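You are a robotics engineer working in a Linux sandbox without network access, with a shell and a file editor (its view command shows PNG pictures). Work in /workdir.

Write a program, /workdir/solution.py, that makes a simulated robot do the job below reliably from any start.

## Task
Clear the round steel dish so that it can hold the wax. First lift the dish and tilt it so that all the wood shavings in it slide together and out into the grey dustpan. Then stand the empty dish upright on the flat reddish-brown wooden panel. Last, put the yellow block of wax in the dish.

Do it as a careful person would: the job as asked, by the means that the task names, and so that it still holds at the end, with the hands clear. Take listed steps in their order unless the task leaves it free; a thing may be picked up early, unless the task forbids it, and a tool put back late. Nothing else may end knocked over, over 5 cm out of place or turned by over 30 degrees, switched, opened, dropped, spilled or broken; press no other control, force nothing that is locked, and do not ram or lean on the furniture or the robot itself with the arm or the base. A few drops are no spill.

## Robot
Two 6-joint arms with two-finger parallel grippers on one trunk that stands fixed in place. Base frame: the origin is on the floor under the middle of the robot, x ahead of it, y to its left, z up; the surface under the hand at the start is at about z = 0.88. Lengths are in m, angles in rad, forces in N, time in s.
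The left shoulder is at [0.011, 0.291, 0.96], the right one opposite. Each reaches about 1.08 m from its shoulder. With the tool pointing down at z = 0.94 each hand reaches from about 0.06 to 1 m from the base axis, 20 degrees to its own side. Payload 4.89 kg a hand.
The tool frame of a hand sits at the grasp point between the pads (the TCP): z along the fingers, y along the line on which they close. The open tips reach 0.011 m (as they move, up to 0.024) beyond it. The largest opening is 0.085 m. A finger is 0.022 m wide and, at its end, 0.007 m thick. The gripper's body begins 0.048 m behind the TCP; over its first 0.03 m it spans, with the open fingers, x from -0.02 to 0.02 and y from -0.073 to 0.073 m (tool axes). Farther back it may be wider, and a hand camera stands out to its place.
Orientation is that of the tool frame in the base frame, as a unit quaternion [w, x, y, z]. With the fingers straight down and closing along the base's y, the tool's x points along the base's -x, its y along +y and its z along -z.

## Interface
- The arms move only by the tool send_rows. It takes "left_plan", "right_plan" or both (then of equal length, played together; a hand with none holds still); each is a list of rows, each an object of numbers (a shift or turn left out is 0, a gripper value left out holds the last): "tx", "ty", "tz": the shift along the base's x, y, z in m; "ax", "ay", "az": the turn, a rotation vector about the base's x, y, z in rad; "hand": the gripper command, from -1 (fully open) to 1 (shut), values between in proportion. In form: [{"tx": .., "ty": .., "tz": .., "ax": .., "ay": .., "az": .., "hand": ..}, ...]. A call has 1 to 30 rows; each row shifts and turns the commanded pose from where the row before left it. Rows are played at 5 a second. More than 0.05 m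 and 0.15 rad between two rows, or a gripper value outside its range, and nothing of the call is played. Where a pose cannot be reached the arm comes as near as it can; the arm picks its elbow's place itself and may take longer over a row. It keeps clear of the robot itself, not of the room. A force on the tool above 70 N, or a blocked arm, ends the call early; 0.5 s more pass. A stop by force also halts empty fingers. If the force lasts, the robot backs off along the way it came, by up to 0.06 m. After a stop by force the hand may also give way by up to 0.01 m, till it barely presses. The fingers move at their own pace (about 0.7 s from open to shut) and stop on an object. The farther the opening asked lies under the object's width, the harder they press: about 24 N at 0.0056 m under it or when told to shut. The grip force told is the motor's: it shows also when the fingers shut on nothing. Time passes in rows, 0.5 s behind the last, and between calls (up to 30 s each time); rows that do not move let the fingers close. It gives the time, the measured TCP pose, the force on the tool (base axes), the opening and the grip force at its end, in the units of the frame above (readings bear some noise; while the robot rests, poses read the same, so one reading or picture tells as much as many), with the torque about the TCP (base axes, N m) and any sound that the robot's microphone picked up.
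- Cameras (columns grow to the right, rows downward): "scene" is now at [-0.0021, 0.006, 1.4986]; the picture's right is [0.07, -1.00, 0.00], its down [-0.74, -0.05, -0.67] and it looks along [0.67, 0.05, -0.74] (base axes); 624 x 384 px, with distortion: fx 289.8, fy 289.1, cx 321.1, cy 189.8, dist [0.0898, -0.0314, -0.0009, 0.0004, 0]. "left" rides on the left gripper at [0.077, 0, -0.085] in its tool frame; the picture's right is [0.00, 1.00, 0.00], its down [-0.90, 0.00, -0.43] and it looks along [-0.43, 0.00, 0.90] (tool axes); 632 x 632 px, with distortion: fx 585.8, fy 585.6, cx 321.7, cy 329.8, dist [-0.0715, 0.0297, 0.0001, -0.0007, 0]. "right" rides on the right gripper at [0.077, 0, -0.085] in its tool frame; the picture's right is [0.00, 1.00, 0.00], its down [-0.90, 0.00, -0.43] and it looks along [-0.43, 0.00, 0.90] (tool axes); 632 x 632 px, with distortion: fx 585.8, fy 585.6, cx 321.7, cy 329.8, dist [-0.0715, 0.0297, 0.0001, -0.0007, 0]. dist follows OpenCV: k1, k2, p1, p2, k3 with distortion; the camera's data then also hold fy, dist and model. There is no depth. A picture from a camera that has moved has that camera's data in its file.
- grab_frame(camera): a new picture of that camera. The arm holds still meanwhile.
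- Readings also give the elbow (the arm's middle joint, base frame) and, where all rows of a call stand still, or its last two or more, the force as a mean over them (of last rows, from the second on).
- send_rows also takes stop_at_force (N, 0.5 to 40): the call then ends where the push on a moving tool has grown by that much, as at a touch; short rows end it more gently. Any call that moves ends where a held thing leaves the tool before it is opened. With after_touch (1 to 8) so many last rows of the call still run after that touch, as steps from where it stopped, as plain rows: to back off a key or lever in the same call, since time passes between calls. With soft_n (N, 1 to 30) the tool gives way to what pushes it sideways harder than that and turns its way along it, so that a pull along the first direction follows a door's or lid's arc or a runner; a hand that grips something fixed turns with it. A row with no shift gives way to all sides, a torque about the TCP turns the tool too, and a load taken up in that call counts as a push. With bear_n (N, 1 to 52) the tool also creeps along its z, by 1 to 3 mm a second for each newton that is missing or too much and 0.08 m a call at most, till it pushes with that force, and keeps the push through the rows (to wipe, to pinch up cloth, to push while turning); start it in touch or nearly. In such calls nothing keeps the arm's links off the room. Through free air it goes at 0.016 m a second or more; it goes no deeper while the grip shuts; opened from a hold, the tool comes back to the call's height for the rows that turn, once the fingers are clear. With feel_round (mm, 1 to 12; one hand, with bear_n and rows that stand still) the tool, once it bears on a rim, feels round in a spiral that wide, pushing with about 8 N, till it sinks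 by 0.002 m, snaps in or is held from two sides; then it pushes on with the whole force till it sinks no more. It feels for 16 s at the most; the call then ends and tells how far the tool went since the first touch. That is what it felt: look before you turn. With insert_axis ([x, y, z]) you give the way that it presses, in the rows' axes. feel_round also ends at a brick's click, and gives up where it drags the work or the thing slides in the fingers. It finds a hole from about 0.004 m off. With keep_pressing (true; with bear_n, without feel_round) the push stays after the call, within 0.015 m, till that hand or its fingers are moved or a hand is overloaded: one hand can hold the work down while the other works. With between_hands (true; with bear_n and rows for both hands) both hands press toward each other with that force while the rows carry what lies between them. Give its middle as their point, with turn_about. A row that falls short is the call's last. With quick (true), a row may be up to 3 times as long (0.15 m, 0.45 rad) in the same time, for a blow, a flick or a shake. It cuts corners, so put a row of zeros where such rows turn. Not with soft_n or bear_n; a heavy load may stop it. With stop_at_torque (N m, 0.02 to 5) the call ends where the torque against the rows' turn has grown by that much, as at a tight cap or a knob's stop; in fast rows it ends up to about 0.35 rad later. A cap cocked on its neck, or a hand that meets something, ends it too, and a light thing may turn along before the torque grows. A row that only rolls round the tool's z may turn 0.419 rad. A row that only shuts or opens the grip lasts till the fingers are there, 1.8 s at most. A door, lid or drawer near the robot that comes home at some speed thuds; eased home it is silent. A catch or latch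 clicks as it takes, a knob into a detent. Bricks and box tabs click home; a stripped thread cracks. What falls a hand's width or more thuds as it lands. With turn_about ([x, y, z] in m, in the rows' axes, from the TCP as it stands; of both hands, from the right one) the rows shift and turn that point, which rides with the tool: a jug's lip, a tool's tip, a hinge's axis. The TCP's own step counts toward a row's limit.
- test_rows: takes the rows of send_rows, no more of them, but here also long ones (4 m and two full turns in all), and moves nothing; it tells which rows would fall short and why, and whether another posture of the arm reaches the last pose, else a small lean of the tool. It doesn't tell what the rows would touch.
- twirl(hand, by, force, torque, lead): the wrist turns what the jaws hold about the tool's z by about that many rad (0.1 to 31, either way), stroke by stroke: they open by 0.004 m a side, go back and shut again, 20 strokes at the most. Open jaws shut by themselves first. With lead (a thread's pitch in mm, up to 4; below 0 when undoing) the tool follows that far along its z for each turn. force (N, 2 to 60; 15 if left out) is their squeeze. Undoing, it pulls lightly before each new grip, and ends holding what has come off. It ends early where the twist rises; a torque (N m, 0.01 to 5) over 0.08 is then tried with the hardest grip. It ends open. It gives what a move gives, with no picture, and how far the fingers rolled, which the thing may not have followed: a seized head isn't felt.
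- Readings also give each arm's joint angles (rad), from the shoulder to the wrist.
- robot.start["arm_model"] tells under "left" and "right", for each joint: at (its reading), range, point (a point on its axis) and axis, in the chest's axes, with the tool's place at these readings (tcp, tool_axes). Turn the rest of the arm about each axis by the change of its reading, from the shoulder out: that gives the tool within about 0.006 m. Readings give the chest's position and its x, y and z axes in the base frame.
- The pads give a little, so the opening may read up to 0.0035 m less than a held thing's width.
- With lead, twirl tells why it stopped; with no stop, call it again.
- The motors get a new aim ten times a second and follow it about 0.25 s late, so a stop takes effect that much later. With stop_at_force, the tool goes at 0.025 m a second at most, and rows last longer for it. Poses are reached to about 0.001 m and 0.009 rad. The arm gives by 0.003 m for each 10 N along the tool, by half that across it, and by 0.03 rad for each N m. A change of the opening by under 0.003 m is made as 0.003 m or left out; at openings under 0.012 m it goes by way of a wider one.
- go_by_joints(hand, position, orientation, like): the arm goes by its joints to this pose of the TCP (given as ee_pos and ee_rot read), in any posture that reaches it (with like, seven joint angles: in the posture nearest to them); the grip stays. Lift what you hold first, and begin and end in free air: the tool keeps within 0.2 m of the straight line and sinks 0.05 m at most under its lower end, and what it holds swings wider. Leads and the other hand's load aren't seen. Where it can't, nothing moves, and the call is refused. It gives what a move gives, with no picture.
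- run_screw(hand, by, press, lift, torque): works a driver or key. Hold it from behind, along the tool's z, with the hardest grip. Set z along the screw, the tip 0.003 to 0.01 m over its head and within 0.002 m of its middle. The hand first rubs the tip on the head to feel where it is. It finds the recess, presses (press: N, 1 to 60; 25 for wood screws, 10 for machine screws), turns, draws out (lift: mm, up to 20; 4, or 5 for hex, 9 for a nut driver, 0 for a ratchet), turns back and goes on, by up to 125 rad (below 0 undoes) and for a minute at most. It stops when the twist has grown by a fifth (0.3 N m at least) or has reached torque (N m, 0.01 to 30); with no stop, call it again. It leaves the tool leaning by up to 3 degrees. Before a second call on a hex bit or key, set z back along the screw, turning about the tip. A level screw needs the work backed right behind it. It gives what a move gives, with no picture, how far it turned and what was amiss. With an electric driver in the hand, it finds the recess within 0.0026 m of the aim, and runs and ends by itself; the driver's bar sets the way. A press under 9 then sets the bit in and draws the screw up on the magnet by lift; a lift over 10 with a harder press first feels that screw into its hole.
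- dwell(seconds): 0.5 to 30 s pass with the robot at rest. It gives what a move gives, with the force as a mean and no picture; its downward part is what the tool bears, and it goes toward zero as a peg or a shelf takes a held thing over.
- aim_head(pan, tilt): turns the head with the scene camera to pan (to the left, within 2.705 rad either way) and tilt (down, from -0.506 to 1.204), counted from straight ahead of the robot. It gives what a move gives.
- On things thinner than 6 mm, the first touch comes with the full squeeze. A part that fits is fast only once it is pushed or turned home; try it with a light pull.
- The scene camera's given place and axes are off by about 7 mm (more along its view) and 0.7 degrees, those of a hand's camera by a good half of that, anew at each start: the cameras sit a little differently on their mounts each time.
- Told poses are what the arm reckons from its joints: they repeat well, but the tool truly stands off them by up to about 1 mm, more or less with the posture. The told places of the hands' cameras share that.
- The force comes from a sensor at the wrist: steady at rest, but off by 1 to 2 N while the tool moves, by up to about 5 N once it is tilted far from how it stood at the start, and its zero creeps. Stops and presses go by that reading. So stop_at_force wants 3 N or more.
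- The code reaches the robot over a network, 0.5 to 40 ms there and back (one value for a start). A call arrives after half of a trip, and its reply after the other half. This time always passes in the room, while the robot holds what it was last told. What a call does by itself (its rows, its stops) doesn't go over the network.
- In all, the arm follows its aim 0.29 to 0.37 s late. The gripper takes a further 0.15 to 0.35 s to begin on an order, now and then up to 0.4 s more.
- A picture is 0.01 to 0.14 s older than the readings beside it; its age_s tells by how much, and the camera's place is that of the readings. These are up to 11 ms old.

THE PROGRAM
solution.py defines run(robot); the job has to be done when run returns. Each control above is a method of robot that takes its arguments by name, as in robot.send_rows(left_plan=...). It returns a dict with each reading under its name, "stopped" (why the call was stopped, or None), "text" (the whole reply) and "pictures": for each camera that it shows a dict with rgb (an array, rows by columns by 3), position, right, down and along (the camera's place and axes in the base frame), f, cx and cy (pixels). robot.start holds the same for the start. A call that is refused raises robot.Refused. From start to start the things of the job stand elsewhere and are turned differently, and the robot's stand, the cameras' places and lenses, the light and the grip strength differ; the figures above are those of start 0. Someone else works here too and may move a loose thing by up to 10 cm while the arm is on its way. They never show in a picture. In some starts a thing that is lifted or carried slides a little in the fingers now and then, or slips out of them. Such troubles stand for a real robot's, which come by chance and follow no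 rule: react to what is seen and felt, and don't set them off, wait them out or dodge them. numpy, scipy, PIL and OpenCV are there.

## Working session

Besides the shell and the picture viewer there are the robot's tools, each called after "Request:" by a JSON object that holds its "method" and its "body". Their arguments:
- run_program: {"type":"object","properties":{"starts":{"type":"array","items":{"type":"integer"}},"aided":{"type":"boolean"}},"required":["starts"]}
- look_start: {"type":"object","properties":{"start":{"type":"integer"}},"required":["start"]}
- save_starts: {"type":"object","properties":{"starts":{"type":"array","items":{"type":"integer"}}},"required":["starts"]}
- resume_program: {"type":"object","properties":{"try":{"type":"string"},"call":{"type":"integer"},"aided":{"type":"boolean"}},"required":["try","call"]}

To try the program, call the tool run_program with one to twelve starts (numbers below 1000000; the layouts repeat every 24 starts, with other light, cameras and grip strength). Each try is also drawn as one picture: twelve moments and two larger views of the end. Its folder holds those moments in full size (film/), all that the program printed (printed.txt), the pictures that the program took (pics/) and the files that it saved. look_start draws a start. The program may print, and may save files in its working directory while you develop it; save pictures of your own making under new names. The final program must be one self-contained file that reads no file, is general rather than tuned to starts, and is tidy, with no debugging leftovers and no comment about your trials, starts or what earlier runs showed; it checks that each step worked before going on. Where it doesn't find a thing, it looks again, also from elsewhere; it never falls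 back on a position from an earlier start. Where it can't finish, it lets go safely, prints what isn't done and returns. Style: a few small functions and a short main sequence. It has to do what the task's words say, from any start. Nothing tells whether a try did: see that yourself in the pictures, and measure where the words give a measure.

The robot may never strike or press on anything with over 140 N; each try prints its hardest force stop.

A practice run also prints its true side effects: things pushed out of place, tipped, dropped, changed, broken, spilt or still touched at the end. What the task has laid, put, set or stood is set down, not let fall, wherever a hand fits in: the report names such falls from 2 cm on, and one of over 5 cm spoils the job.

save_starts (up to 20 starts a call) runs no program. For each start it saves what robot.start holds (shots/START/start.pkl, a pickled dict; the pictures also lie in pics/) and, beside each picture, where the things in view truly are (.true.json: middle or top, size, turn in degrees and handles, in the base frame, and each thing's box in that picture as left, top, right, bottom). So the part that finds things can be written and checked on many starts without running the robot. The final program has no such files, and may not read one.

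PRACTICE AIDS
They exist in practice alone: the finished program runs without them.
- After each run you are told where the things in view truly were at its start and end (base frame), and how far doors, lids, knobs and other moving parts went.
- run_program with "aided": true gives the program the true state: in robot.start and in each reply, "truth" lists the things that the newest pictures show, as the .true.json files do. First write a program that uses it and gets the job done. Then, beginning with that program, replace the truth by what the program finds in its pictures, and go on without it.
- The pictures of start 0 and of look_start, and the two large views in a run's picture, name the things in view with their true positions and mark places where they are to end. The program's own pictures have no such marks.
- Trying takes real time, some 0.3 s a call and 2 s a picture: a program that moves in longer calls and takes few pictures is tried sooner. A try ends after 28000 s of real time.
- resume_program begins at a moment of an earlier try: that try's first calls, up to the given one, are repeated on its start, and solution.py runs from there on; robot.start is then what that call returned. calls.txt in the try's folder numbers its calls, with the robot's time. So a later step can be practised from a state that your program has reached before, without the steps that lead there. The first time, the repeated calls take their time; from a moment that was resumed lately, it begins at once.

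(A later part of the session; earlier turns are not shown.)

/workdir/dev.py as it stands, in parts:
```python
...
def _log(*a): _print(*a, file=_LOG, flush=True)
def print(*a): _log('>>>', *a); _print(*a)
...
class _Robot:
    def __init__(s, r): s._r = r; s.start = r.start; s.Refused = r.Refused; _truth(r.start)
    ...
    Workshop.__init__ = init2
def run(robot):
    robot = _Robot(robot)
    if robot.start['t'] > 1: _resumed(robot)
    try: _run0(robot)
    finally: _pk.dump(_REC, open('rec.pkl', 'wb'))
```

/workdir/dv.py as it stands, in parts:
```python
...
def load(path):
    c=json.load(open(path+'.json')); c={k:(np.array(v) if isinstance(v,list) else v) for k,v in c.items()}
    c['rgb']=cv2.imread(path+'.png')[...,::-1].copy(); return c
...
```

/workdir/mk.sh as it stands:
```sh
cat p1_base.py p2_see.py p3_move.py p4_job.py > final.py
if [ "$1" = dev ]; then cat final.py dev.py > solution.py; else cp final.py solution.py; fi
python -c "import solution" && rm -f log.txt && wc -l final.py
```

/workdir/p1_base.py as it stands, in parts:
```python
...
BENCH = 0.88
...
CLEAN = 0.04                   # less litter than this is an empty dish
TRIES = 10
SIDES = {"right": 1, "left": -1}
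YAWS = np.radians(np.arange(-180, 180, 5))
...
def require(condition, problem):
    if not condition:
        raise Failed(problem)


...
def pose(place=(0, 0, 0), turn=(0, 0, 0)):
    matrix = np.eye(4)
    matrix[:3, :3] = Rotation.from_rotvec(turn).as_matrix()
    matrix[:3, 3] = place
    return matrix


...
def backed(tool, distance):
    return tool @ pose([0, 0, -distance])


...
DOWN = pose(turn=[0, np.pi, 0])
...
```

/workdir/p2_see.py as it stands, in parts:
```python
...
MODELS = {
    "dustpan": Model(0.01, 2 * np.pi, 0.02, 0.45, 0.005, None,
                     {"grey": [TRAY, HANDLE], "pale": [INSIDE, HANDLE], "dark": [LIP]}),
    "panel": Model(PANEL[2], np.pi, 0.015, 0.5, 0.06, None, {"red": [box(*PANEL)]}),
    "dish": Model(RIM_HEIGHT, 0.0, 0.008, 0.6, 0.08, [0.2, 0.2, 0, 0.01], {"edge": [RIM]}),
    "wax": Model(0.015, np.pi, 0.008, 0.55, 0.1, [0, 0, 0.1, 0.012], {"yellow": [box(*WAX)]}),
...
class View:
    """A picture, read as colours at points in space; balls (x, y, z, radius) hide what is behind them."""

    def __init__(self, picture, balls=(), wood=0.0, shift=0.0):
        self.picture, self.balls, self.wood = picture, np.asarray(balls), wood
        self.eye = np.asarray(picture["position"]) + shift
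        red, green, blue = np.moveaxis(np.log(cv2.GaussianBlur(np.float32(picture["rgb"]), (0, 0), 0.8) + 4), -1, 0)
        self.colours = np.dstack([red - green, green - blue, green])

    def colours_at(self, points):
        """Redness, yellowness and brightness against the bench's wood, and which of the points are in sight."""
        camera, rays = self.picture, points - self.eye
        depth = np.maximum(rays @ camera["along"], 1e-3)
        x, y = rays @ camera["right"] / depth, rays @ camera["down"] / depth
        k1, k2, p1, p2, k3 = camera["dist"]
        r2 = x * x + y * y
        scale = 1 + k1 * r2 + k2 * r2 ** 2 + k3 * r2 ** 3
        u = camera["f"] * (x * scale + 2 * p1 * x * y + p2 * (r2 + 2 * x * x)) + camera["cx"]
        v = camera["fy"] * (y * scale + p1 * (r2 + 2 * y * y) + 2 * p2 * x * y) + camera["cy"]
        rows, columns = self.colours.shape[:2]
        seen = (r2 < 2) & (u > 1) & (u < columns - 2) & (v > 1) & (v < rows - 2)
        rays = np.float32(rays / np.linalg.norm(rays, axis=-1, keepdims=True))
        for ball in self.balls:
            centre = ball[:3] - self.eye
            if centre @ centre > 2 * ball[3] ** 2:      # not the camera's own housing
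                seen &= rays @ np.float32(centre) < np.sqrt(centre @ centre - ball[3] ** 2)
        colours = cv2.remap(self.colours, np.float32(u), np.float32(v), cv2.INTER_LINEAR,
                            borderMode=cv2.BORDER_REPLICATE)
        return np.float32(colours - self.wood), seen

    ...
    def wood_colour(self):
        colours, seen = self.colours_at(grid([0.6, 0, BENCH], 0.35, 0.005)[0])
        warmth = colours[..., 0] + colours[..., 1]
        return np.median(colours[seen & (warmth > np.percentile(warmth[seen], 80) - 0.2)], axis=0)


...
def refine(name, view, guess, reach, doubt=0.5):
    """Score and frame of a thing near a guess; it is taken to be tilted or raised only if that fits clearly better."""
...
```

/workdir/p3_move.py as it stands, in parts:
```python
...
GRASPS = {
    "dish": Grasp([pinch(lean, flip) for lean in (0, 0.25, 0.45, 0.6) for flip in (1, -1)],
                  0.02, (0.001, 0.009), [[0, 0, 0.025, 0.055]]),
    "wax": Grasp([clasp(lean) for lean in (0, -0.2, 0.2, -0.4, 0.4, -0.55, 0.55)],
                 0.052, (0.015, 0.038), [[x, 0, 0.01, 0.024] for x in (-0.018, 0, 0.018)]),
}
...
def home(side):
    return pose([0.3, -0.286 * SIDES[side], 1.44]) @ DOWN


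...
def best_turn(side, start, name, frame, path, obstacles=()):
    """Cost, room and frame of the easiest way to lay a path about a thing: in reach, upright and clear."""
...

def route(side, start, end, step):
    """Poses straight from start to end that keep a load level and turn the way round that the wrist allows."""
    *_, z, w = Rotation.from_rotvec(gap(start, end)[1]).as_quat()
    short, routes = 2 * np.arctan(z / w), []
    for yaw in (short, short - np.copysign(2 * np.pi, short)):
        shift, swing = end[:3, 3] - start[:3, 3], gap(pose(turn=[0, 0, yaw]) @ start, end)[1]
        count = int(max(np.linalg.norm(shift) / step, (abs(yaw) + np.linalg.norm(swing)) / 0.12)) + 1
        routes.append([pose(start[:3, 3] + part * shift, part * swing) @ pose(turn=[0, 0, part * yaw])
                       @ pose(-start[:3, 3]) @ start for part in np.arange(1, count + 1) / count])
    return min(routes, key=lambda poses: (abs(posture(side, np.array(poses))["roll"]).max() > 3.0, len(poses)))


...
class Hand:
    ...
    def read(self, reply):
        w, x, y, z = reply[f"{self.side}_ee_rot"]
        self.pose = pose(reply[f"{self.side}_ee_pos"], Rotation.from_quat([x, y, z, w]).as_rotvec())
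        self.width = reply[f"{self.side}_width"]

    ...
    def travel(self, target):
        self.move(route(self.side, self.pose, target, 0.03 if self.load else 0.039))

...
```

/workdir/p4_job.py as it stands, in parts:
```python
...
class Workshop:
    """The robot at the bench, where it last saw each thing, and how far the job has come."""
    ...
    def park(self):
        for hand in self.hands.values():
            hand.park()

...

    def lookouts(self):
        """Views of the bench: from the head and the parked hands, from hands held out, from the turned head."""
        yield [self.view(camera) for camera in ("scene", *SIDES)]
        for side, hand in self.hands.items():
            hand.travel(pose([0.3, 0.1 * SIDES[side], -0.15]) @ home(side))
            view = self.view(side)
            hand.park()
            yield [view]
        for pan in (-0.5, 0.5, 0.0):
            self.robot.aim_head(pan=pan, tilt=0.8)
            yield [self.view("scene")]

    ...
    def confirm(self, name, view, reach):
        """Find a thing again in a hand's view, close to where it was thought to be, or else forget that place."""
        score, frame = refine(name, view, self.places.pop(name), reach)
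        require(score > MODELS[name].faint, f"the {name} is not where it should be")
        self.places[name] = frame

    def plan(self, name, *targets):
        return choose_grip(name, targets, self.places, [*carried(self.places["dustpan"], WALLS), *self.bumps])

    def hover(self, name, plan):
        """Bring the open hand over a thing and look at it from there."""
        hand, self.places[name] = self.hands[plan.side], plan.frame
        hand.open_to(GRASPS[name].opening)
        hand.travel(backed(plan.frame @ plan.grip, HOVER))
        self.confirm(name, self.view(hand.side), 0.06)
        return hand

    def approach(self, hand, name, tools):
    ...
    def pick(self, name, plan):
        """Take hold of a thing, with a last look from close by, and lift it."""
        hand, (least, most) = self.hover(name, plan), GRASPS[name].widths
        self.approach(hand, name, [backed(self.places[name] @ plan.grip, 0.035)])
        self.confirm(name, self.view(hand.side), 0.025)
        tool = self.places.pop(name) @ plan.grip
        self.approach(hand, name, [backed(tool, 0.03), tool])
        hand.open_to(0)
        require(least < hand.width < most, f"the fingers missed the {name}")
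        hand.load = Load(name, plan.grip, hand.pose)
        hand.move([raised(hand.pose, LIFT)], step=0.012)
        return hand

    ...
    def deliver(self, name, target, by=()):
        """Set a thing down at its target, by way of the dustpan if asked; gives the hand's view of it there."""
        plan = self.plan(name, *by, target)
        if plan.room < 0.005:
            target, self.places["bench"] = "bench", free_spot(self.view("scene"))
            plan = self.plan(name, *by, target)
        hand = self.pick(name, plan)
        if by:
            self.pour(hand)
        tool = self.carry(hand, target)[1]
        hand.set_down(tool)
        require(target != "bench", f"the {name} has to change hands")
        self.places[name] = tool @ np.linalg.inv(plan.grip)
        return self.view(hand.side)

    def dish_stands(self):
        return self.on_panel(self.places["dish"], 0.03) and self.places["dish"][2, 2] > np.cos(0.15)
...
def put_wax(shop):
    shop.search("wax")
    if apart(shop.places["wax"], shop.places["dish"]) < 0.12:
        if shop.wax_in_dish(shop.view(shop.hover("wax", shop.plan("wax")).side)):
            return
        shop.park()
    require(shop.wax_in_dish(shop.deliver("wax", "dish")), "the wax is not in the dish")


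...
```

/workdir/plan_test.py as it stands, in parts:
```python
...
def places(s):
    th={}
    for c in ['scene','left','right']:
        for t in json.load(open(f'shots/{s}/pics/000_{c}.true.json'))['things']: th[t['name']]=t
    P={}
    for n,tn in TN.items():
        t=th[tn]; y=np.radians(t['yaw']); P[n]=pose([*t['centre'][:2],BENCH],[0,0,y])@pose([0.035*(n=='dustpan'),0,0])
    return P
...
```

View /workdir/v.png

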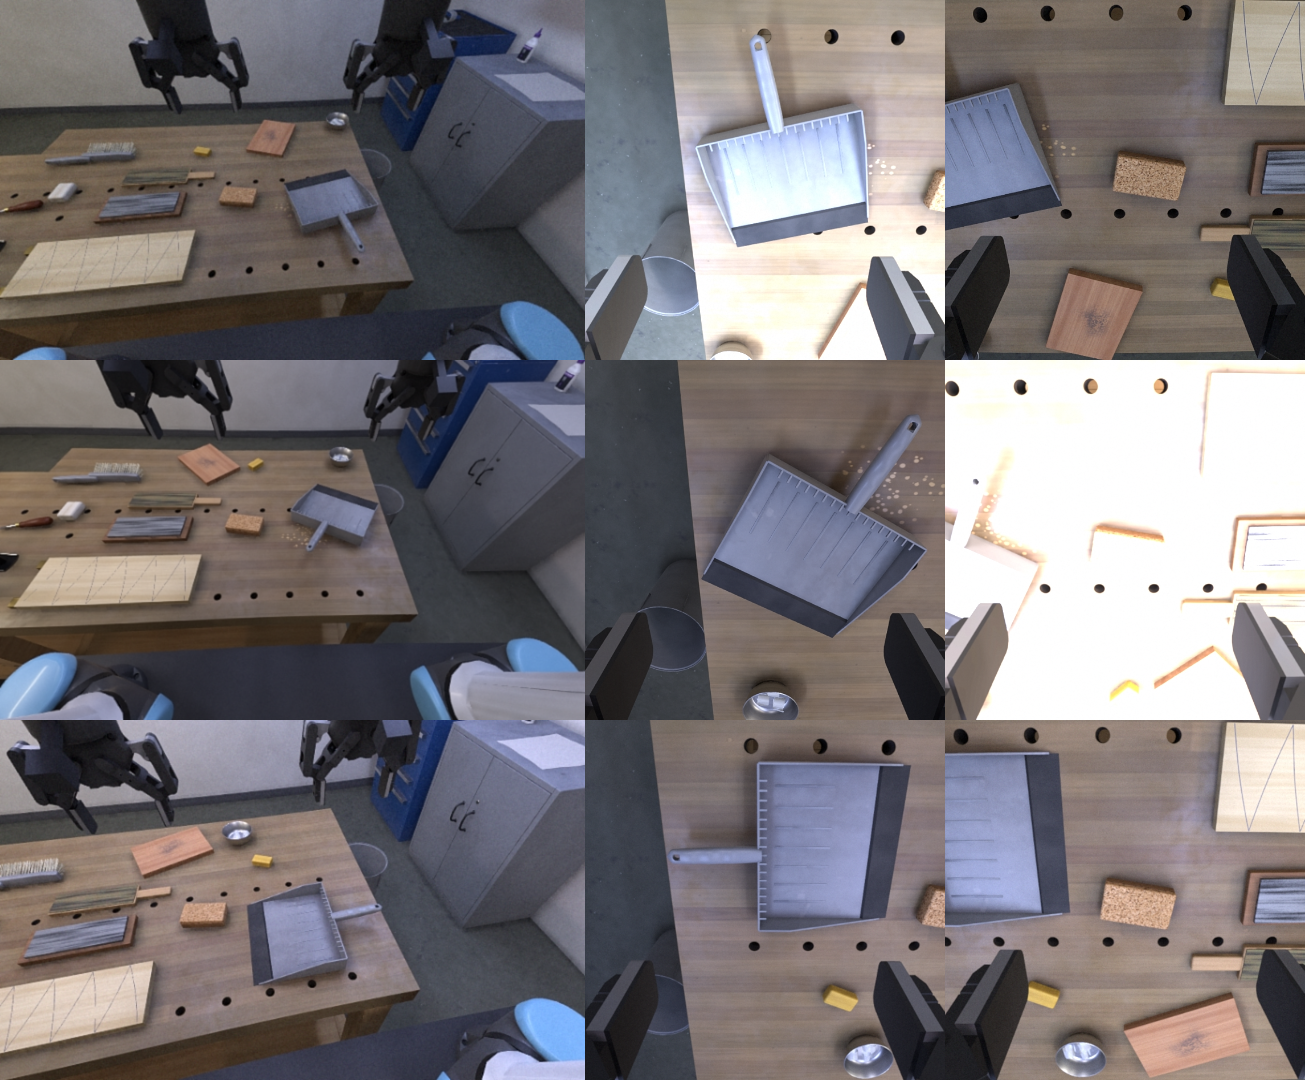

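```bash
cd /workdir && cat dv.py | head -30; cat > t30.py <<'E'
import pickle,json,glob,numpy as np
exec(''.join(open(f).read() for f in ('p1_base.py','p2_see.py','p3_move.py')))
res=[]
for d in glob.glob('shots/*'):
    S=pickle.load(open(d+'/start.pkl','rb'))
    for cam,P in S['pictures'].items():
        v=View(P); w=v.wood_colour()
        res.append((round(float(np.exp(w[2])-4)),int(np.percentile(P['rgb'][...,1],75)),d[6:],cam))
res.sort(); print(res[:4],res[-7:])
LOOKS=[backed(pose(turn=[0,lean,0])@pose(turn=[0,0,roll])@DOWN,0.2) for lean in (0,0.3,0.55,0.8) for roll in (np.pi/2,-np.pi/2)]
for s in range(24):
    T={}
    for f in glob.glob(f'shots/{s}/pics/*.true.json'):
        J=json.load(open(f)); J=J if isinstance(J,list) else J.get('things',J)
        for t in J: T[t['name']]=t
    out=[]
    for n in ('steel oil dish','beeswax block','cherry panel'):
        if n not in T: continue
        fr=pose([*T[n]['centre'][:2],BENCH])
        for side in SIDES:
            c,room,i=min((*best_turn(side,home(side),'bench',fr,[L])[:2],i) for i,L in enumerate(LOOKS))
            out.append(f'{n[:3]}{side[0]} {room:+.3f}/{i//2}')
    print(s,' '.join(out))
E
python t30.py
```

```text
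import cv2,numpy as np,json
def load(path):
    c=json.load(open(path+'.json')); c={k:(np.array(v) if isinstance(v,list) else v) for k,v in c.items()}
    c['rgb']=cv2.imread(path+'.png')[...,::-1].copy(); return c
def proj(c,P):
    R=np.array([c['right'],c['down'],c['along']]); Q=(np.asarray(P,float)-c['position'])@R.T
    x,y=Q[...,0]/Q[...,2],Q[...,1]/Q[...,2]; k1,k2,p1,p2,k3=c['dist']; r=x*x+y*y
    g=1+k1*r+k2*r*r+k3*r**3
    return np.stack([c['f']*(x*g+2*p1*x*y+p2*(r+2*x*x))+c['cx'],c['fy']*(y*g+p1*(r+2*y*y)+2*p2*x*y)+c['cy']],-1)
def circ(x,y,z,r,n=60):
    a=np.linspace(0,2*np.pi,n,endpoint=False); return np.c_[x+r*np.cos(a),y+r*np.sin(a),np.full(n,z)]
def ortho(c,cx,cy,z,half,res):
    n=int(2*half/res); g=(np.arange(n)-n/2+.5)*res
    X,Y=np.meshgrid(cx-g,cy-g,indexing='ij'); uv=proj(c,np.dstack([X,Y,np.full_like(X,z)])).astype(np.float32)
    return cv2.remap(c['rgb'],uv[...,0],uv[...,1],cv2.INTER_LINEAR)
[(73, 75, '142', 'right'), (73, 80, '168', 'left'), (80, 87, '152', 'left'), (81, 89, '195', 'left')] [(132, 132, '166', 'right'), (132, 145, '9', 'scene'), (134, 143, '184', 'left'), (134, 150, '149', 'left'), (139, 153, '21', 'left'), (239, 234, '154', 'right'), (255, 255, '89', 'left')]
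0 ster +0.051/0 stel +0.077/2 beer +0.033/0 beel +0.065/0 cher +0.043/2 chel +0.068/1
1 ster +0.052/0 stel +0.082/2 beer +0.054/0 beel +0.090/0 cher +0.075/2 chel +0.087/1
2 ster +0.074/1 stel +0.074/2 beer +0.047/2 beel +0.043/0 cher +0.025/1 chel +0.062/1
3 ster +0.079/1 stel +0.082/2 beer +0.079/1 beel +0.074/1 cher +0.084/2 chel +0.076/1
4 ster +0.030/0 stel +0.087/2 beer +0.086/0 beel +0.084/1 cher +0.081/2 chel +0.081/1
5 ster +0.060/1 stel +0.067/1 beer +0.072/0 beel +0.058/0 cher +0.072/2 chel +0.049/0
6 ster +0.047/0 stel +0.063/0 beer +0.090/0 beel +0.082/0 cher +0.087/1 chel +0.061/0
7 ster +0.023/0 stel +0.032/2 beer +0.032/0 beel +0.088/0 cher +0.047/1 chel +0.063/1
8 ster +0.023/0 stel +0.078/3 beer +0.052/0 beel +0.090/0 cher +0.047/2 chel +0.045/0
9 ster +0.074/1 stel +0.063/2 beer +0.063/1 beel +0.084/1 cher +0.077/2 chel +0.057/1
10 ster +0.062/1 stel +0.078/3 beer +0.073/2 beel +0.037/0 cher +0.063/1 chel +0.068/1
11 ster +0.058/1 stel +0.075/3 beer +0.085/1 beel +0.056/0 cher +0.076/2 chel +0.054/1
12 ster +0.063/0 stel +0.069/1 beer +0.084/1 beel +0.080/0 cher +0.073/2 chel +0.088/1
13 ster +0.060/1 stel +0.074/3 beer +0.074/0 beel +0.080/0 cher +0.053/1 chel +0.085/2
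14 ster +0.066/0 stel +0.084/1 beer +0.074/1 beel +0.063/1 cher +0.032/2 chel +0.021/0
15 ster +0.072/0 stel +0.074/1 beer +0.078/0 beel +0.043/0 cher +0.082/2 chel +0.023/0
16 ster +0.055/0 stel +0.075/2 beer +0.081/2 beel +0.083/1 cher +0.059/0 chel +0.019/0
17 ster +0.076/1 stel +0.075/2 beer +0.076/2 beel +0.086/1 cher +0.079/3 chel +0.034/0
18 ster +0.052/0 stel +0.085/2 beer +0.032/0 beel +0.085/1 cher +0.080/3 chel +0.036/1
19 ster +0.070/1 stel +0.039/2 beer +0.051/0 beel +0.090/0 cher +0.078/1 chel +0.078/1
20 ster +0.073/2 stel +0.087/1 beer +0.018/0 beel +0.080/1 cher +0.077/3 chel +0.030/0
21 ster +0.041/0 stel +0.075/2 beer +0.080/1 beel +0.071/1 cher +0.078/2 chel +0.039/0
22 ster +0.018/0 stel +0.077/3 beer +0.082/0 beel +0.090/0 cher +0.073/2 chel +0.086/1
23 ster +0.060/0 stel +0.074/2 beer +0.038/0 beel +0.090/0 cher +0.050/2 chel +0.016/0
```

```bash
cd /workdir && mkdir -p bak && cp p[1-4]*.py dev.py bak/ && python - <<'E'
import re
def sub(f,a,b):
    s=open(f).read(); assert s.count(a)==1,(f,a,s.count(a)); open(f,'w').write(s.replace(a,b))
sub('p1_base.py','''TRIES = 10
''','''GLARE = 185                    # a camera that shows the bench's wood brighter than this is dazzled
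TRIES = 10
''')
sub('p2_see.py','''    def __init__(self, picture, balls=(), wood=0.0, shift=0.0):
        self.picture, self.balls, self.wood = picture, np.asarray(balls), wood
        self.eye = np.asarray(picture["position"]) + shift
''','''    def __init__(self, picture, balls=(), wood=(0, 0, 0), shift=0.0):
        self.picture, self.balls, self.wood = picture, np.asarray(balls), wood
        self.eye, self.dazzled = np.asarray(picture["position"]) + shift, wood[2] > np.log(GLARE)
''')
sub('p2_see.py','''& (v > 1) & (v < rows - 2)
''','''& (v > 1) & (v < rows - 2) & ~self.dazzled
''')
sub('p3_move.py','''def route(side''','''def vantage(side, frame):
    """The most upright tool pose in reach from which a hand's camera overlooks a place."""
    tools = [backed(pose(turn=[lean, 0, 0]) @ DOWN, 0.2) for lean in (0, -0.3, 0.3, -0.55, 0.55, -0.8, 0.8)]
    turns = [best_turn(side, home(side), "bench", frame, [tool]) for tool in tools]
    best = np.argmin([cost for cost, _, _ in turns])
    return turns[best][2] @ tools[best]


def route(side''')
sub('p4_job.py','''    def lookouts(self):''','''    def close_view(self, hand, name):
        """A thing as the empty hand over it sees it; the other hand stands in for a dazzled camera."""
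        view, before = self.view(hand.side), hand.pose
        if view.dazzled:
            other = next(other for other in self.hands.values() if other is not hand)
            hand.park()
            view = self.view_from(other, vantage(other.side, self.places[name]))
            hand.travel(before)
        return view

    def view_from(self, hand, tool):
        hand.travel(tool)
        view = self.view(hand.side)
        hand.park()
        return view

    def lookouts(self):''')
sub('p4_job.py','''            hand.travel(pose([0.3, 0.1 * SIDES[side], -0.15]) @ home(side))
            view = self.view(side)
            hand.park()
            yield [view]
''','''            yield [self.view_from(hand, pose([0.3, 0.1 * SIDES[side], -0.15]) @ home(side))]
''')
sub('p4_job.py','''        score, frame = refine(name, view, self.places.pop(name), reach)
        require(score > MODELS[name].faint, f"the {name} is not where it should be")
        self.places[name] = frame
''','''        if not view.dazzled:
            score, frame = refine(name, view, self.places.pop(name), reach)
            require(score > MODELS[name].faint, f"the {name} is not where it should be")
            self.places[name] = frame
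''')
sub('p4_job.py','''        self.confirm(name, self.view(hand.side), 0.06)
        return hand
''','''        view = self.close_view(hand, name)
        self.confirm(name, view, 0.06)
        return view
''')
sub('p4_job.py','''        """Bring the open hand over a thing and look at it from there."""''','''        """Bring the open hand over a thing and find it again; gives the view from there."""''')
sub('p4_job.py','''        hand, (least, most) = self.hover(name, plan), GRASPS[name].widths
''','''        hand, (least, most) = self.hands[plan.side], GRASPS[name].widths
        self.hover(name, plan)
''')
sub('p4_job.py','''        return self.view(hand.side)

    def dish_stands''','''        return self.close_view(hand, name)

    def dish_stands''')
sub('p4_job.py','''shop.view(shop.hover("wax", shop.plan("wax")).side)''','''shop.hover("wax", shop.plan("wax"))''')
sub('dev.py','''def run(robot):
    robot = _Robot(robot)
''','''_FORCE = True
_init0 = Workshop.__init__
def _init(self, robot):
    _init0(self, robot)
    if _FORCE and max(w[2] for w in self.wood.values()) < np.log(GLARE):
        side = 'left' if int(robot.start['left_ee_pos'][0] * 1e4) % 2 else 'right'
        self.wood[side] = np.float32([0, 0, 5.5]); _log('      FORCED dazzle', side)
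Workshop.__init__ = _init
def run(robot):
    robot = _Robot(robot)
''')
E
sed -i 's/& ~self.dazzled/\& (not self.dazzled)/' p2_see.py; sh mk.sh dev
```

```text
726 final.py
```

Request:
{"method": "run_program", "body": {"starts": [89,154,94,95,96,97,98,99], "aided": true}}

```text
start 89: the program ran to its end; ended at 231 s after 85 calls; force stops 0; side effects: none; picture: runs/026_start89/film.png
truly, at the start (base frame, m): steel oil dish middle [0.865, -0.197, 0.9], turned 81.0 degrees; dustpan middle [0.522, -0.118, 0.912], turned -29.0 degrees; wood shaving middle [0.874, -0.183, 0.896], turned 82.0 degrees; wood shaving middle [0.866, -0.211, 0.893], turned 83.0 degrees; wood shaving middle [0.839, -0.193, 0.895], turned 82.0 degrees; cherry panel middle [0.85, 0.343, 0.889], turned -48.0 degrees; beeswax block middle [0.84, 0.153, 0.891], turned -41.0 degrees; sanding block middle [0.51, 0.16, 0.895], turned -100.0 degrees
truly, at the end (base frame, m): steel oil dish middle [0.868, 0.352, 0.918], turned -170.0 degrees; dustpan middle [0.522, -0.118, 0.912], turned -29.0 degrees; wood shaving middle [0.551, -0.11, 0.893], turned 85.0 degrees; wood shaving middle [0.593, -0.163, 0.891], turned 88.0 degrees; wood shaving middle [0.58, -0.142, 0.892], turned 119.0 degrees; cherry panel middle [0.85, 0.343, 0.889], turned -48.0 degrees; beeswax block middle [0.868, 0.352, 0.916], turned -27.0 degrees
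Looking again: the dish slipped out of the fingers.
Done: the shavings are poured out, and the dish stands on the panel with the wax in it.

start 154: the program ran to its end; ended at 148 s after 57 calls; force stops 0; side effects: none; picture: runs/026_start154/film.png
truly, at the start (base frame, m): steel oil dish middle [0.911, -0.246, 0.9], turned 33.0 degrees; dustpan middle [0.433, -0.146, 0.912], turned 13.0 degrees; wood shaving middle [0.928, -0.243, 0.896], turned 33.0 degrees; wood shaving middle [0.902, -0.256, 0.893], turned 35.0 degrees; wood shaving middle [0.897, -0.223, 0.895], turned 33.0 degrees; cherry panel middle [0.837, 0.049, 0.889], turned -108.0 degrees; beeswax block middle [0.759, 0.323, 0.891], turned -107.0 degrees; sanding block middle [0.51, 0.16, 0.895], turned -100.0 degrees
truly, at the end (base frame, m): steel oil dish middle [0.845, 0.042, 0.918], turned 83.0 degrees; dustpan middle [0.433, -0.146, 0.912], turned 13.0 degrees; wood shaving middle [0.479, -0.173, 0.892], turned 32.0 degrees; wood shaving middle [0.452, -0.153, 0.89], turned 55.0 degrees; wood shaving middle [0.517, -0.131, 0.892], turned -80.0 degrees; cherry panel middle [0.837, 0.049, 0.889], turned -108.0 degrees; beeswax block middle [0.845, 0.042, 0.916], turned -165.0 degrees
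Done: the shavings are poured out, and the dish stands on the panel with the wax in it.

start 94: the program ran to its end; ended at 146 s after 57 calls; force stops 0; side effects: none; picture: runs/026_start94/film.png
truly, at the start (base frame, m): steel oil dish middle [0.87, -0.323, 0.9], turned -77.0 degrees; dustpan middle [0.492, -0.251, 0.912], turned -44.0 degrees; wood shaving middle [0.867, -0.34, 0.896], turned -77.0 degrees; wood shaving middle [0.863, -0.311, 0.893], turned -75.0 degrees; wood shaving middle [0.896, -0.318, 0.895], turned -77.0 degrees; cherry panel middle [0.848, 0.118, 0.889], turned -102.0 degrees; beeswax block middle [0.662, 0.017, 0.891], turned -67.0 degrees; sanding block middle [0.51, 0.06, 0.895], turned -100.0 degrees
truly, at the end (base frame, m): steel oil dish middle [0.841, 0.119, 0.918], turned 39.0 degrees; dustpan middle [0.492, -0.251, 0.912], turned -44.0 degrees; wood shaving middle [0.499, -0.301, 0.894], turned -116.0 degrees; wood shaving middle [0.54, -0.296, 0.89], turned -38.0 degrees; wood shaving middle [0.51, -0.256, 0.892], turned -155.0 degrees; cherry panel middle [0.848, 0.118, 0.889], turned -102.0 degrees; beeswax block middle [0.841, 0.119, 0.916], turned -56.0 degrees
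Done: the shavings are poured out, and the dish stands on the panel with the wax in it.

start 95: the program ran to its end; ended at 220 s after 85 calls; force stops 0; side effects: none; picture: runs/026_start95/film.png
truly, at the start (base frame, m): steel oil dish middle [0.776, -0.212, 0.9], turned 164.0 degrees; dustpan middle [0.403, -0.095, 0.912], turned 178.0 degrees; wood shaving middle [0.762, -0.202, 0.896], turned 164.0 degrees; wood shaving middle [0.79, -0.213, 0.893], turned 166.0 degrees; wood shaving middle [0.768, -0.238, 0.895], turned 164.0 degrees; cherry panel middle [0.86, 0.25, 0.889], turned 153.0 degrees; beeswax block middle [0.681, 0.074, 0.891], turned -69.0 degrees; sanding block middle [0.51, 0.11, 0.895], turned -100.0 degrees; diamond sharpening stone middle [0.5, 0.4, 0.893], turned -179.0 degrees
truly, at the end (base frame, m): steel oil dish middle [0.865, 0.262, 0.918], turned -118.0 degrees; dustpan middle [0.403, -0.095, 0.912], turned 178.0 degrees; wood shaving middle [0.396, -0.09, 0.894], turned 175.0 degrees; wood shaving middle [0.373, -0.078, 0.89], turned -156.0 degrees; wood shaving middle [0.357, -0.11, 0.894], turned 56.0 degrees; cherry panel middle [0.86, 0.25, 0.889], turned 153.0 degrees; beeswax block middle [0.866, 0.263, 0.916], turned -47.0 degrees
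Looking again: the fingers missed the wax.
Done: the shavings are poured out, and the dish stands on the panel with the wax in it.

start 96: the program ran to its end; ended at 491 s after 210 calls; force stops 0; side effects: none; picture: runs/026_start96/film.png
truly, at the start (base frame, m): steel oil dish middle [0.821, -0.253, 0.9], turned -53.0 degrees; dustpan middle [0.513, -0.141, 0.912], turned 159.0 degrees; wood shaving middle [0.826, -0.27, 0.896], turned -53.0 degrees; wood shaving middle [0.81, -0.244, 0.893], turned -51.0 degrees; wood shaving middle [0.843, -0.237, 0.895], turned -53.0 degrees; cherry panel middle [0.871, 0.247, 0.889], turned -99.0 degrees; beeswax block middle [0.538, 0.22, 0.891], turned 76.0 degrees; sanding block middle [0.56, 0.11, 0.895], turned -100.0 degrees
truly, at the end (base frame, m): steel oil dish middle [0.881, 0.255, 0.918], turned 39.0 degrees; dustpan middle [0.513, -0.141, 0.912], turned 159.0 degrees; wood shaving middle [0.509, -0.111, 0.893], turned 165.0 degrees; wood shaving middle [0.473, -0.14, 0.89], turned -167.0 degrees; wood shaving middle [0.436, -0.115, 0.894], turned -80.0 degrees; cherry panel middle [0.871, 0.247, 0.889], turned -99.0 degrees; beeswax block middle [0.716, 0.23, 0.891], turned 83.0 degrees
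Looking again: the fingers missed the wax.
Looking again: the wax slipped out of the fingers.
Looking again: the fingers do not get round the wax.
Looking again: the fingers do not get round the wax.
Looking again: the fingers do not get round the wax.
Looking again: the fingers do not get round the wax.
Looking again: the fingers do not get round the wax.
Looking again: the fingers do not get round the wax.
Looking again: the fingers do not get round the wax.
Looking again: the fingers do not get round the wax.
Not done: putting the wax in

start 97: the program ran to its end; ended at 185 s after 67 calls; force stops 0; side effects: none; picture: runs/026_start97/film.png
truly, at the start (base frame, m): steel oil dish middle [0.788, -0.25, 0.9], turned -55.0 degrees; dustpan middle [0.461, -0.204, 0.912], turned -88.0 degrees; wood shaving middle [0.792, -0.267, 0.896], turned -54.0 degrees; wood shaving middle [0.777, -0.241, 0.893], turned -53.0 degrees; wood shaving middle [0.81, -0.235, 0.895], turned -55.0 degrees; cherry panel middle [0.867, 0.108, 0.889], turned 131.0 degrees; beeswax block middle [0.683, 0.042, 0.891], turned 70.0 degrees; sanding block middle [0.51, 0.11, 0.895], turned -100.0 degrees; diamond sharpening stone middle [0.5, 0.4, 0.893], turned -179.0 degrees; leather strop middle [0.629, 0.356, 0.888], turned 179.0 degrees
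truly, at the end (base frame, m): steel oil dish middle [0.908, 0.121, 0.918], turned -2.0 degrees; dustpan middle [0.461, -0.204, 0.912], turned -88.0 degrees; wood shaving middle [0.488, -0.283, 0.895], turned -145.0 degrees; wood shaving middle [0.442, -0.265, 0.891], turned 12.0 degrees; wood shaving middle [0.469, -0.236, 0.893], turned -58.0 degrees; cherry panel middle [0.867, 0.108, 0.889], turned 130.0 degrees; beeswax block middle [0.908, 0.121, 0.917], turned 12.0 degrees
Done: the shavings are poured out, and the dish stands on the panel with the wax in it.

start 98: the program ran to its end; ended at 145 s after 57 calls; force stops 0; side effects: none; picture: runs/026_start98/film.png
truly, at the start (base frame, m): steel oil dish middle [0.894, -0.164, 0.9], turned -129.0 degrees; dustpan middle [0.596, -0.109, 0.912], turned -7.0 degrees; wood shaving middle [0.879, -0.172, 0.896], turned -129.0 degrees; wood shaving middle [0.9, -0.151, 0.893], turned -127.0 degrees; wood shaving middle [0.915, -0.181, 0.895], turned -129.0 degrees; cherry panel middle [0.885, 0.044, 0.889], turned -9.0 degrees; beeswax block middle [0.835, 0.278, 0.891], turned 20.0 degrees
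truly, at the end (base frame, m): steel oil dish middle [0.884, 0.041, 0.918], turned -94.0 degrees; dustpan middle [0.596, -0.109, 0.912], turned -7.0 degrees; wood shaving middle [0.673, -0.138, 0.894], turned -8.0 degrees; wood shaving middle [0.649, -0.079, 0.89], turned 169.0 degrees; wood shaving middle [0.633, -0.13, 0.892], turned 85.0 degrees; cherry panel middle [0.885, 0.044, 0.889], turned -10.0 degrees; beeswax block middle [0.884, 0.041, 0.916], turned -5.0 degrees
Done: the shavings are poured out, and the dish stands on the panel with the wax in it.

start 99: the program ran to its end; ended at 149 s after 57 calls; force stops 0; side effects: none; picture: runs/026_start99/film.png
truly, at the start (base frame, m): steel oil dish middle [0.892, -0.152, 0.9], turned -3.0 degrees; dustpan middle [0.431, -0.21, 0.912], turned 2.0 degrees; wood shaving middle [0.907, -0.16, 0.896], turned -3.0 degrees; wood shaving middle [0.878, -0.155, 0.893], turned -1.0 degrees; wood shaving middle [0.894, -0.126, 0.895], turned -3.0 degrees; cherry panel middle [0.882, 0.163, 0.889], turned 176.0 degrees; beeswax block middle [0.807, 0.005, 0.891], turned -5.0 degrees; sanding block middle [0.51, 0.06, 0.895], turned -100.0 degrees
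truly, at the end (base frame, m): steel oil dish middle [0.887, 0.16, 0.918], turned 57.0 degrees; dustpan middle [0.431, -0.21, 0.912], turned 2.0 degrees; wood shaving middle [0.477, -0.207, 0.895], turned 140.0 degrees; wood shaving middle [0.512, -0.258, 0.894], turned 18.0 degrees; wood shaving middle [0.547, -0.267, 0.893], turned 13.0 degrees; cherry panel middle [0.882, 0.163, 0.889], turned 176.0 degrees; beeswax block middle [0.888, 0.161, 0.916], turned 5.0 degrees
Done: the shavings are poured out, and the dish stands on the panel with the wax in it.
```

```bash
cd /workdir && grep -v "grab_frame" runs/026_start96/log.txt | cut -c1-150 | sed -n '28,125p'
```

```text
        T dish [0.82, -0.253, 0.901] yaw -54.0 tilt 2
 18 t=53.3 l n=8 [0.8076, -0.2054, 1.006] w=0.0059 F=[-0.1, -1.2, -1.8]
        T dish [0.822, -0.253, 0.986] yaw -53.0 tilt 5
 19 t=57.1 l n=16 [0.3631, -0.1206, 1.0064] w=0.0059 F=[0.7, -1.5, -0.9]
        T dish [0.404, -0.147, 0.985] yaw -14.0 tilt 5
      AIM dir -140 at [0.012 0.001]
 21 t=63.8 l n=30 [0.4024, -0.1069, 0.9975] w=0.0059 F=[-1.2, 0.0, -1.3]
        T dish [0.41, -0.144, 0.96] yaw -30.0 tilt 56
 22 t=69.8 l n=27 [0.4726, -0.0832, 1.0381] w=0.0059 F=[-3.0, 0.1, -1.3]
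        T dish [0.452, -0.13, 1.021] yaw -103.0 tilt 113
 23 t=71.2 l n=4 [0.4728, -0.083, 1.0378] w=0.0059 F=[-3.5, 0.3, -1.6]
 24 t=76.0 l n=21 [0.3636, -0.1199, 1.0071] w=0.0059 F=[0.4, -1.8, -0.5]
        T dish [0.404, -0.146, 0.986] yaw -14.0 tilt 5
      litter (25, 'left') 0.000 shavings(pan) [(-0.021, -0.027, 0.893), (0.003, 0.013, 0.89), (0.046, 0.003, 0.894)]
      SCATTER [[0.043, 0.001], [-0.001, -0.015], [-0.028, 0.021]]
      litter (25, 'left') 0.000 shavings(pan) [(-0.021, -0.027, 0.893), (0.003, 0.013, 0.89), (0.046, 0.003, 0.894)]
      litter (25, 'left') 0.000 shavings(pan) [(-0.021, -0.027, 0.893), (0.003, 0.013, 0.89), (0.046, 0.003, 0.894)]
      litter (25, 'left') 0.000 shavings(pan) [(-0.021, -0.027, 0.893), (0.003, 0.013, 0.89), (0.046, 0.003, 0.894)]
 26 t=80.8 l n=20 [0.8356, 0.2401, 1.0145] w=0.0056 F=[0.3, -1.0, -0.1]
        T dish [0.882, 0.254, 0.992] yaw 35.0 tilt 11
 28 t=82.1 l n=3 [0.8356, 0.2397, 0.9799] w=0.0056 F=[1.0, -0.7, 0.3]
        T dish [0.883, 0.253, 0.958] yaw 35.0 tilt 12
 29 t=86.7 l n=26 [0.835, 0.2394, 0.946] w=0.0056 F=[-0.2, -1.0, 1.4] STOP stopped in row 20 (left hand): the force on the tool changed by as muc
        T dish [0.882, 0.253, 0.925] yaw 36.0 tilt 11
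 30 t=88.0 l n=1 [0.8351, 0.2394, 0.9461] w=0.0189 F=[0.1, -0.8, 0.4] hand=0.56
        T dish [0.881, 0.255, 0.918] yaw 39.0 tilt 0
 31 t=90.0 l n=7 [0.8108, 0.186, 1.0502] w=0.0189 F=[0.8, -0.7, 0.4]
 33 t=94.0 l n=17 [0.3008, 0.2852, 1.4385] w=0.0189 F=[-1.1, -0.4, -0.4]
 34 t=99.1 r n=21 [0.8164, 0.17, 1.0675] w=0.0853 F=[-0.2, -2.2, 1.4]
 36 t=104.0 r n=21 [0.2994, -0.2858, 1.4395] w=0.0853 F=[0.3, -0.1, -0.9]
 37 t=108.0 l n=17 [0.8109, 0.1874, 1.0523] w=0.0189 F=[-0.1, -1.1, 1.4]
      refine dish (35, 'right') [0.881 0.253 0.898] tilt 0 score 0.46 moved 4 err [-0. -2.]
      litter (35, 'right') 0.000 shavings(pan) [(-0.021, -0.027, 0.893), (0.046, 0.003, 0.894)]
 38 t=113.8 l n=17 [0.2985, 0.2853, 1.4392] w=0.0189 F=[0.0, -0.6, -0.8]
      locate wax (39, 'scene') [0.546 0.222 0.88 ] tilt 0 score 0.86 moved 234 err [8. 2.] dyaw -0
      locate wax (40, 'right') [ 0.72  -0.024  0.88 ] tilt 0 score 0.18 moved 103 err [ 182. -244.] dyaw -60
      locate wax (41, 'left') [0.62 0.   0.88] tilt 0 score 0.00 moved 0 err [  82. -220.] dyaw 84
      GRIP wax left lean 11 room +0.051 cam -0.20 yaw 76 ('dish',)
 42 t=116.5 l n=1 [0.2985, 0.2856, 1.4395] w=0.0521 F=[-0.1, -0.9, -0.4] hand=-0.22
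 43 t=119.7 l n=13 [0.5394, 0.1947, 1.0262] w=0.0521 F=[0.4, -0.4, 0.8]
 45 t=123.0 l n=13 [0.2996, 0.2857, 1.4387] w=0.0521 F=[0.0, -0.2, -0.3]
 46 t=127.2 r n=18 [0.5463, 0.222, 1.0801] w=0.0853 F=[-0.2, -0.6, -0.1]
 48 t=131.8 r n=18 [0.2996, -0.2854, 1.4402] w=0.0853 F=[0.2, 0.2, -0.1]
 49 t=135.0 l n=13 [0.5391, 0.1947, 1.0274] w=0.0521 F=[0.0, 0.1, 0.6]
      refine wax (47, 'right') [0.536 0.22  0.88 ] tilt 0 score 0.43 moved 10 err [-2.  0.] dyaw -0
 50 t=139.4 l n=18 [0.5345, 0.2091, 0.9428] w=0.0521 F=[-0.3, -0.3, 0.8]
        T wax [0.63, 0.232, 0.891] yaw 63.0 tilt 0
 52 t=141.7 l n=8 [0.5342, 0.2153, 0.9087] w=0.0521 F=[0.0, -0.6, 0.6]
 53 t=143.3 l n=1 [0.5343, 0.2154, 0.9085] w=0.0 F=[0.1, -0.7, 0.6] hand=1.00
>>> Looking again: the fingers missed the wax.
 54 t=144.5 l n=1 [0.5343, 0.2154, 0.9085] w=0.0127 F=[0.0, -0.7, 0.5] hand=0.69
 55 t=146.5 l n=7 [0.5269, 0.1924, 1.0265] w=0.0127 F=[-0.4, 0.2, -0.1]
 56 t=149.8 l n=13 [0.2993, 0.2859, 1.4394] w=0.0127 F=[-0.5, -0.6, -0.6]
      locate wax (57, 'scene') [0.643 0.235 0.88 ] tilt 0 score 0.78 moved 236 err [13.  3.] dyaw -2
      locate wax (58, 'right') [ 0.728 -0.02   0.88 ] tilt 0 score 0.18 moved 110 err [  98. -252.] dyaw -46
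      locate wax (59, 'left') [0.62 0.   0.88] tilt 0 score 0.00 moved 0 err [ -10. -232.] dyaw -83
      GRIP wax left lean 11 room +0.051 cam -0.20 yaw 61 ('dish',)
 60 t=152.4 l n=1 [0.2994, 0.2858, 1.4393] w=0.0521 F=[-0.4, -0.9, -0.2] hand=-0.22
 61 t=156.0 l n=14 [0.6299, 0.2105, 1.0256] w=0.0521 F=[-0.2, -0.7, 0.1]
 63 t=159.6 l n=14 [0.3, 0.2857, 1.4408] w=0.0521 F=[-0.5, -0.5, -0.7]
 64 t=164.0 r n=18 [0.6239, 0.1789, 1.0704] w=0.0853 F=[-0.3, -0.8, 0.5]
 66 t=168.2 r n=18 [0.2995, -0.2853, 1.4397] w=0.0853 F=[0.3, 0.3, -0.3]
 67 t=171.7 l n=14 [0.6297, 0.2104, 1.0251] w=0.0521 F=[0.5, -0.3, -0.2]
      refine wax (65, 'right') [0.629 0.231 0.88 ] tilt 0 score 0.40 moved 15 err [-1. -1.] dyaw -2
 68 t=175.9 l n=17 [0.6238, 0.2201, 0.9433] w=0.0521 F=[0.3, -1.0, 0.3]
 70 t=178.3 l n=9 [0.6261, 0.2269, 0.9084] w=0.0521 F=[0.3, -0.5, 0.5]
 71 t=179.8 l n=1 [0.626, 0.2268, 0.9085] w=0.0319 F=[0.1, -0.5, 0.8] hand=1.00
 72 t=182.0 l n=8 [0.6263, 0.227, 0.9937] w=0.0319 F=[-0.8, -0.6, -0.9]
        T wax [0.629, 0.233, 0.976] yaw 62.0 tilt 0
 73 t=183.5 l n=9 [0.7598, 0.2394, 1.0021] w=0.0 F=[-0.4, -0.4, 0.7] STOP stopped in row 5 (left hand): the held thing left the tool; the comman
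        T wax [0.716, 0.23, 0.891] yaw 83.0 tilt 0
>>> Looking again: the wax slipped out of the fingers.
 74 t=187.6 l n=17 [0.3004, 0.285, 1.4402] w=0.0 F=[0.0, -1.2, -0.5]
      locate wax (75, 'scene') [0.732 0.232 0.88 ] tilt 0 score 0.72 moved 258 err [16.  2.] dyaw 4
      locate wax (76, 'right') [ 0.724 -0.02   0.88 ] tilt 0 score 0.19 moved 106 err [   8. -250.] dyaw -66
      locate wax (77, 'left') [0.62 0.   0.88] tilt 0 score 0.00 moved 0 err [ -96. -230.] dyaw 77
      GRIP wax left lean 11 room +0.051 cam -0.20 yaw 87 ('dish',)
 78 t=190.5 l n=1 [0.3009, 0.285, 1.4402] w=0.0521 F=[0.0, -0.9, -0.2] hand=-0.22
 79 t=194.3 l n=16 [0.7312, 0.2041, 1.0263] w=0.0521 F=[-0.2, -0.6, 0.8]
 81 t=198.2 l n=16 [0.2998, 0.2853, 1.4404] w=0.0521 F=[0.0, -0.4, 0.1]
 82 t=202.6 r n=19 [0.7042, 0.1802, 1.071] w=0.0853 F=[-0.2, -0.9, 0.5]
 84 t=207.1 r n=19 [0.2994, -0.2855, 1.4398] w=0.0853 F=[0.7, -0.1, -0.5]
 85 t=210.9 l n=16 [0.7321, 0.2039, 1.026] w=0.0521 F=[-0.2, -0.7, 0.7]
      refine wax (83, 'right') [0.714 0.23  0.88 ] tilt 0 score 0.41 moved 18 err [-2.  0.] dyaw -0
 86 t=215.3 l n=18 [0.7123, 0.2182, 0.9434] w=0.0521 F=[-0.2, -0.8, 0.7]
 88 t=217.8 l n=9 [0.7137, 0.2236, 0.9158] w=0.0521 F=[0.2, -0.9, 1.6] STOP stopped in row 9 (left hand): the force on the tool changed by as much
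>>> Looking again: the fingers do not get round the wax.
 89 t=219.0 l n=1 [0.7137, 0.2236, 0.9158] w=0.0648 F=[0.0, -0.6, 0.6] hand=-0.53
 90 t=221.0 l n=7 [0.7109, 0.2001, 1.0336] w=0.0648 F=[-0.3, -0.5, -0.4]
 91 t=224.6 l n=15 [0.2987, 0.2855, 1.4395] w=0.0648 F=[0.5, -0.5, -0.8]
      locate wax (92, 'scene') [0.732 0.232 0.88 ] tilt 0 score 0.72 moved 258 err [16.  2.] dyaw 4
      locate wax (93, 'right') [ 0.728 -0.02   0.88 ] tilt 0 score 0.18 moved 110 err [  12. -250.] dyaw -67
      locate wax (94, 'left') [0.62 0.   0.88] tilt 0 score 0.00 moved 0 err [ -96. -230.] dyaw 77
      GRIP wax left lean 11 room +0.040 cam -0.20 yaw -93 ('dish',)
 95 t=227.1 l n=1 [0.2994, 0.2856, 1.4406] w=0.0521 F=[-0.2, -0.2, -0.4] hand=-0.22
 96 t=230.9 l n=16 [0.7332, 0.2603, 1.0264] w=0.0521 F=[-1.2, -1.1, -0.3]
 98 t=234.8 l n=16 [0.2994, 0.2861, 1.4386] w=0.0521 F=[-0.1, -0.6, -0.7]
 99 t=239.2 r n=19 [0.7042, 0.18, 1.0713] w=0.0853 F=[-0.2, -1.4, 0.9]
```

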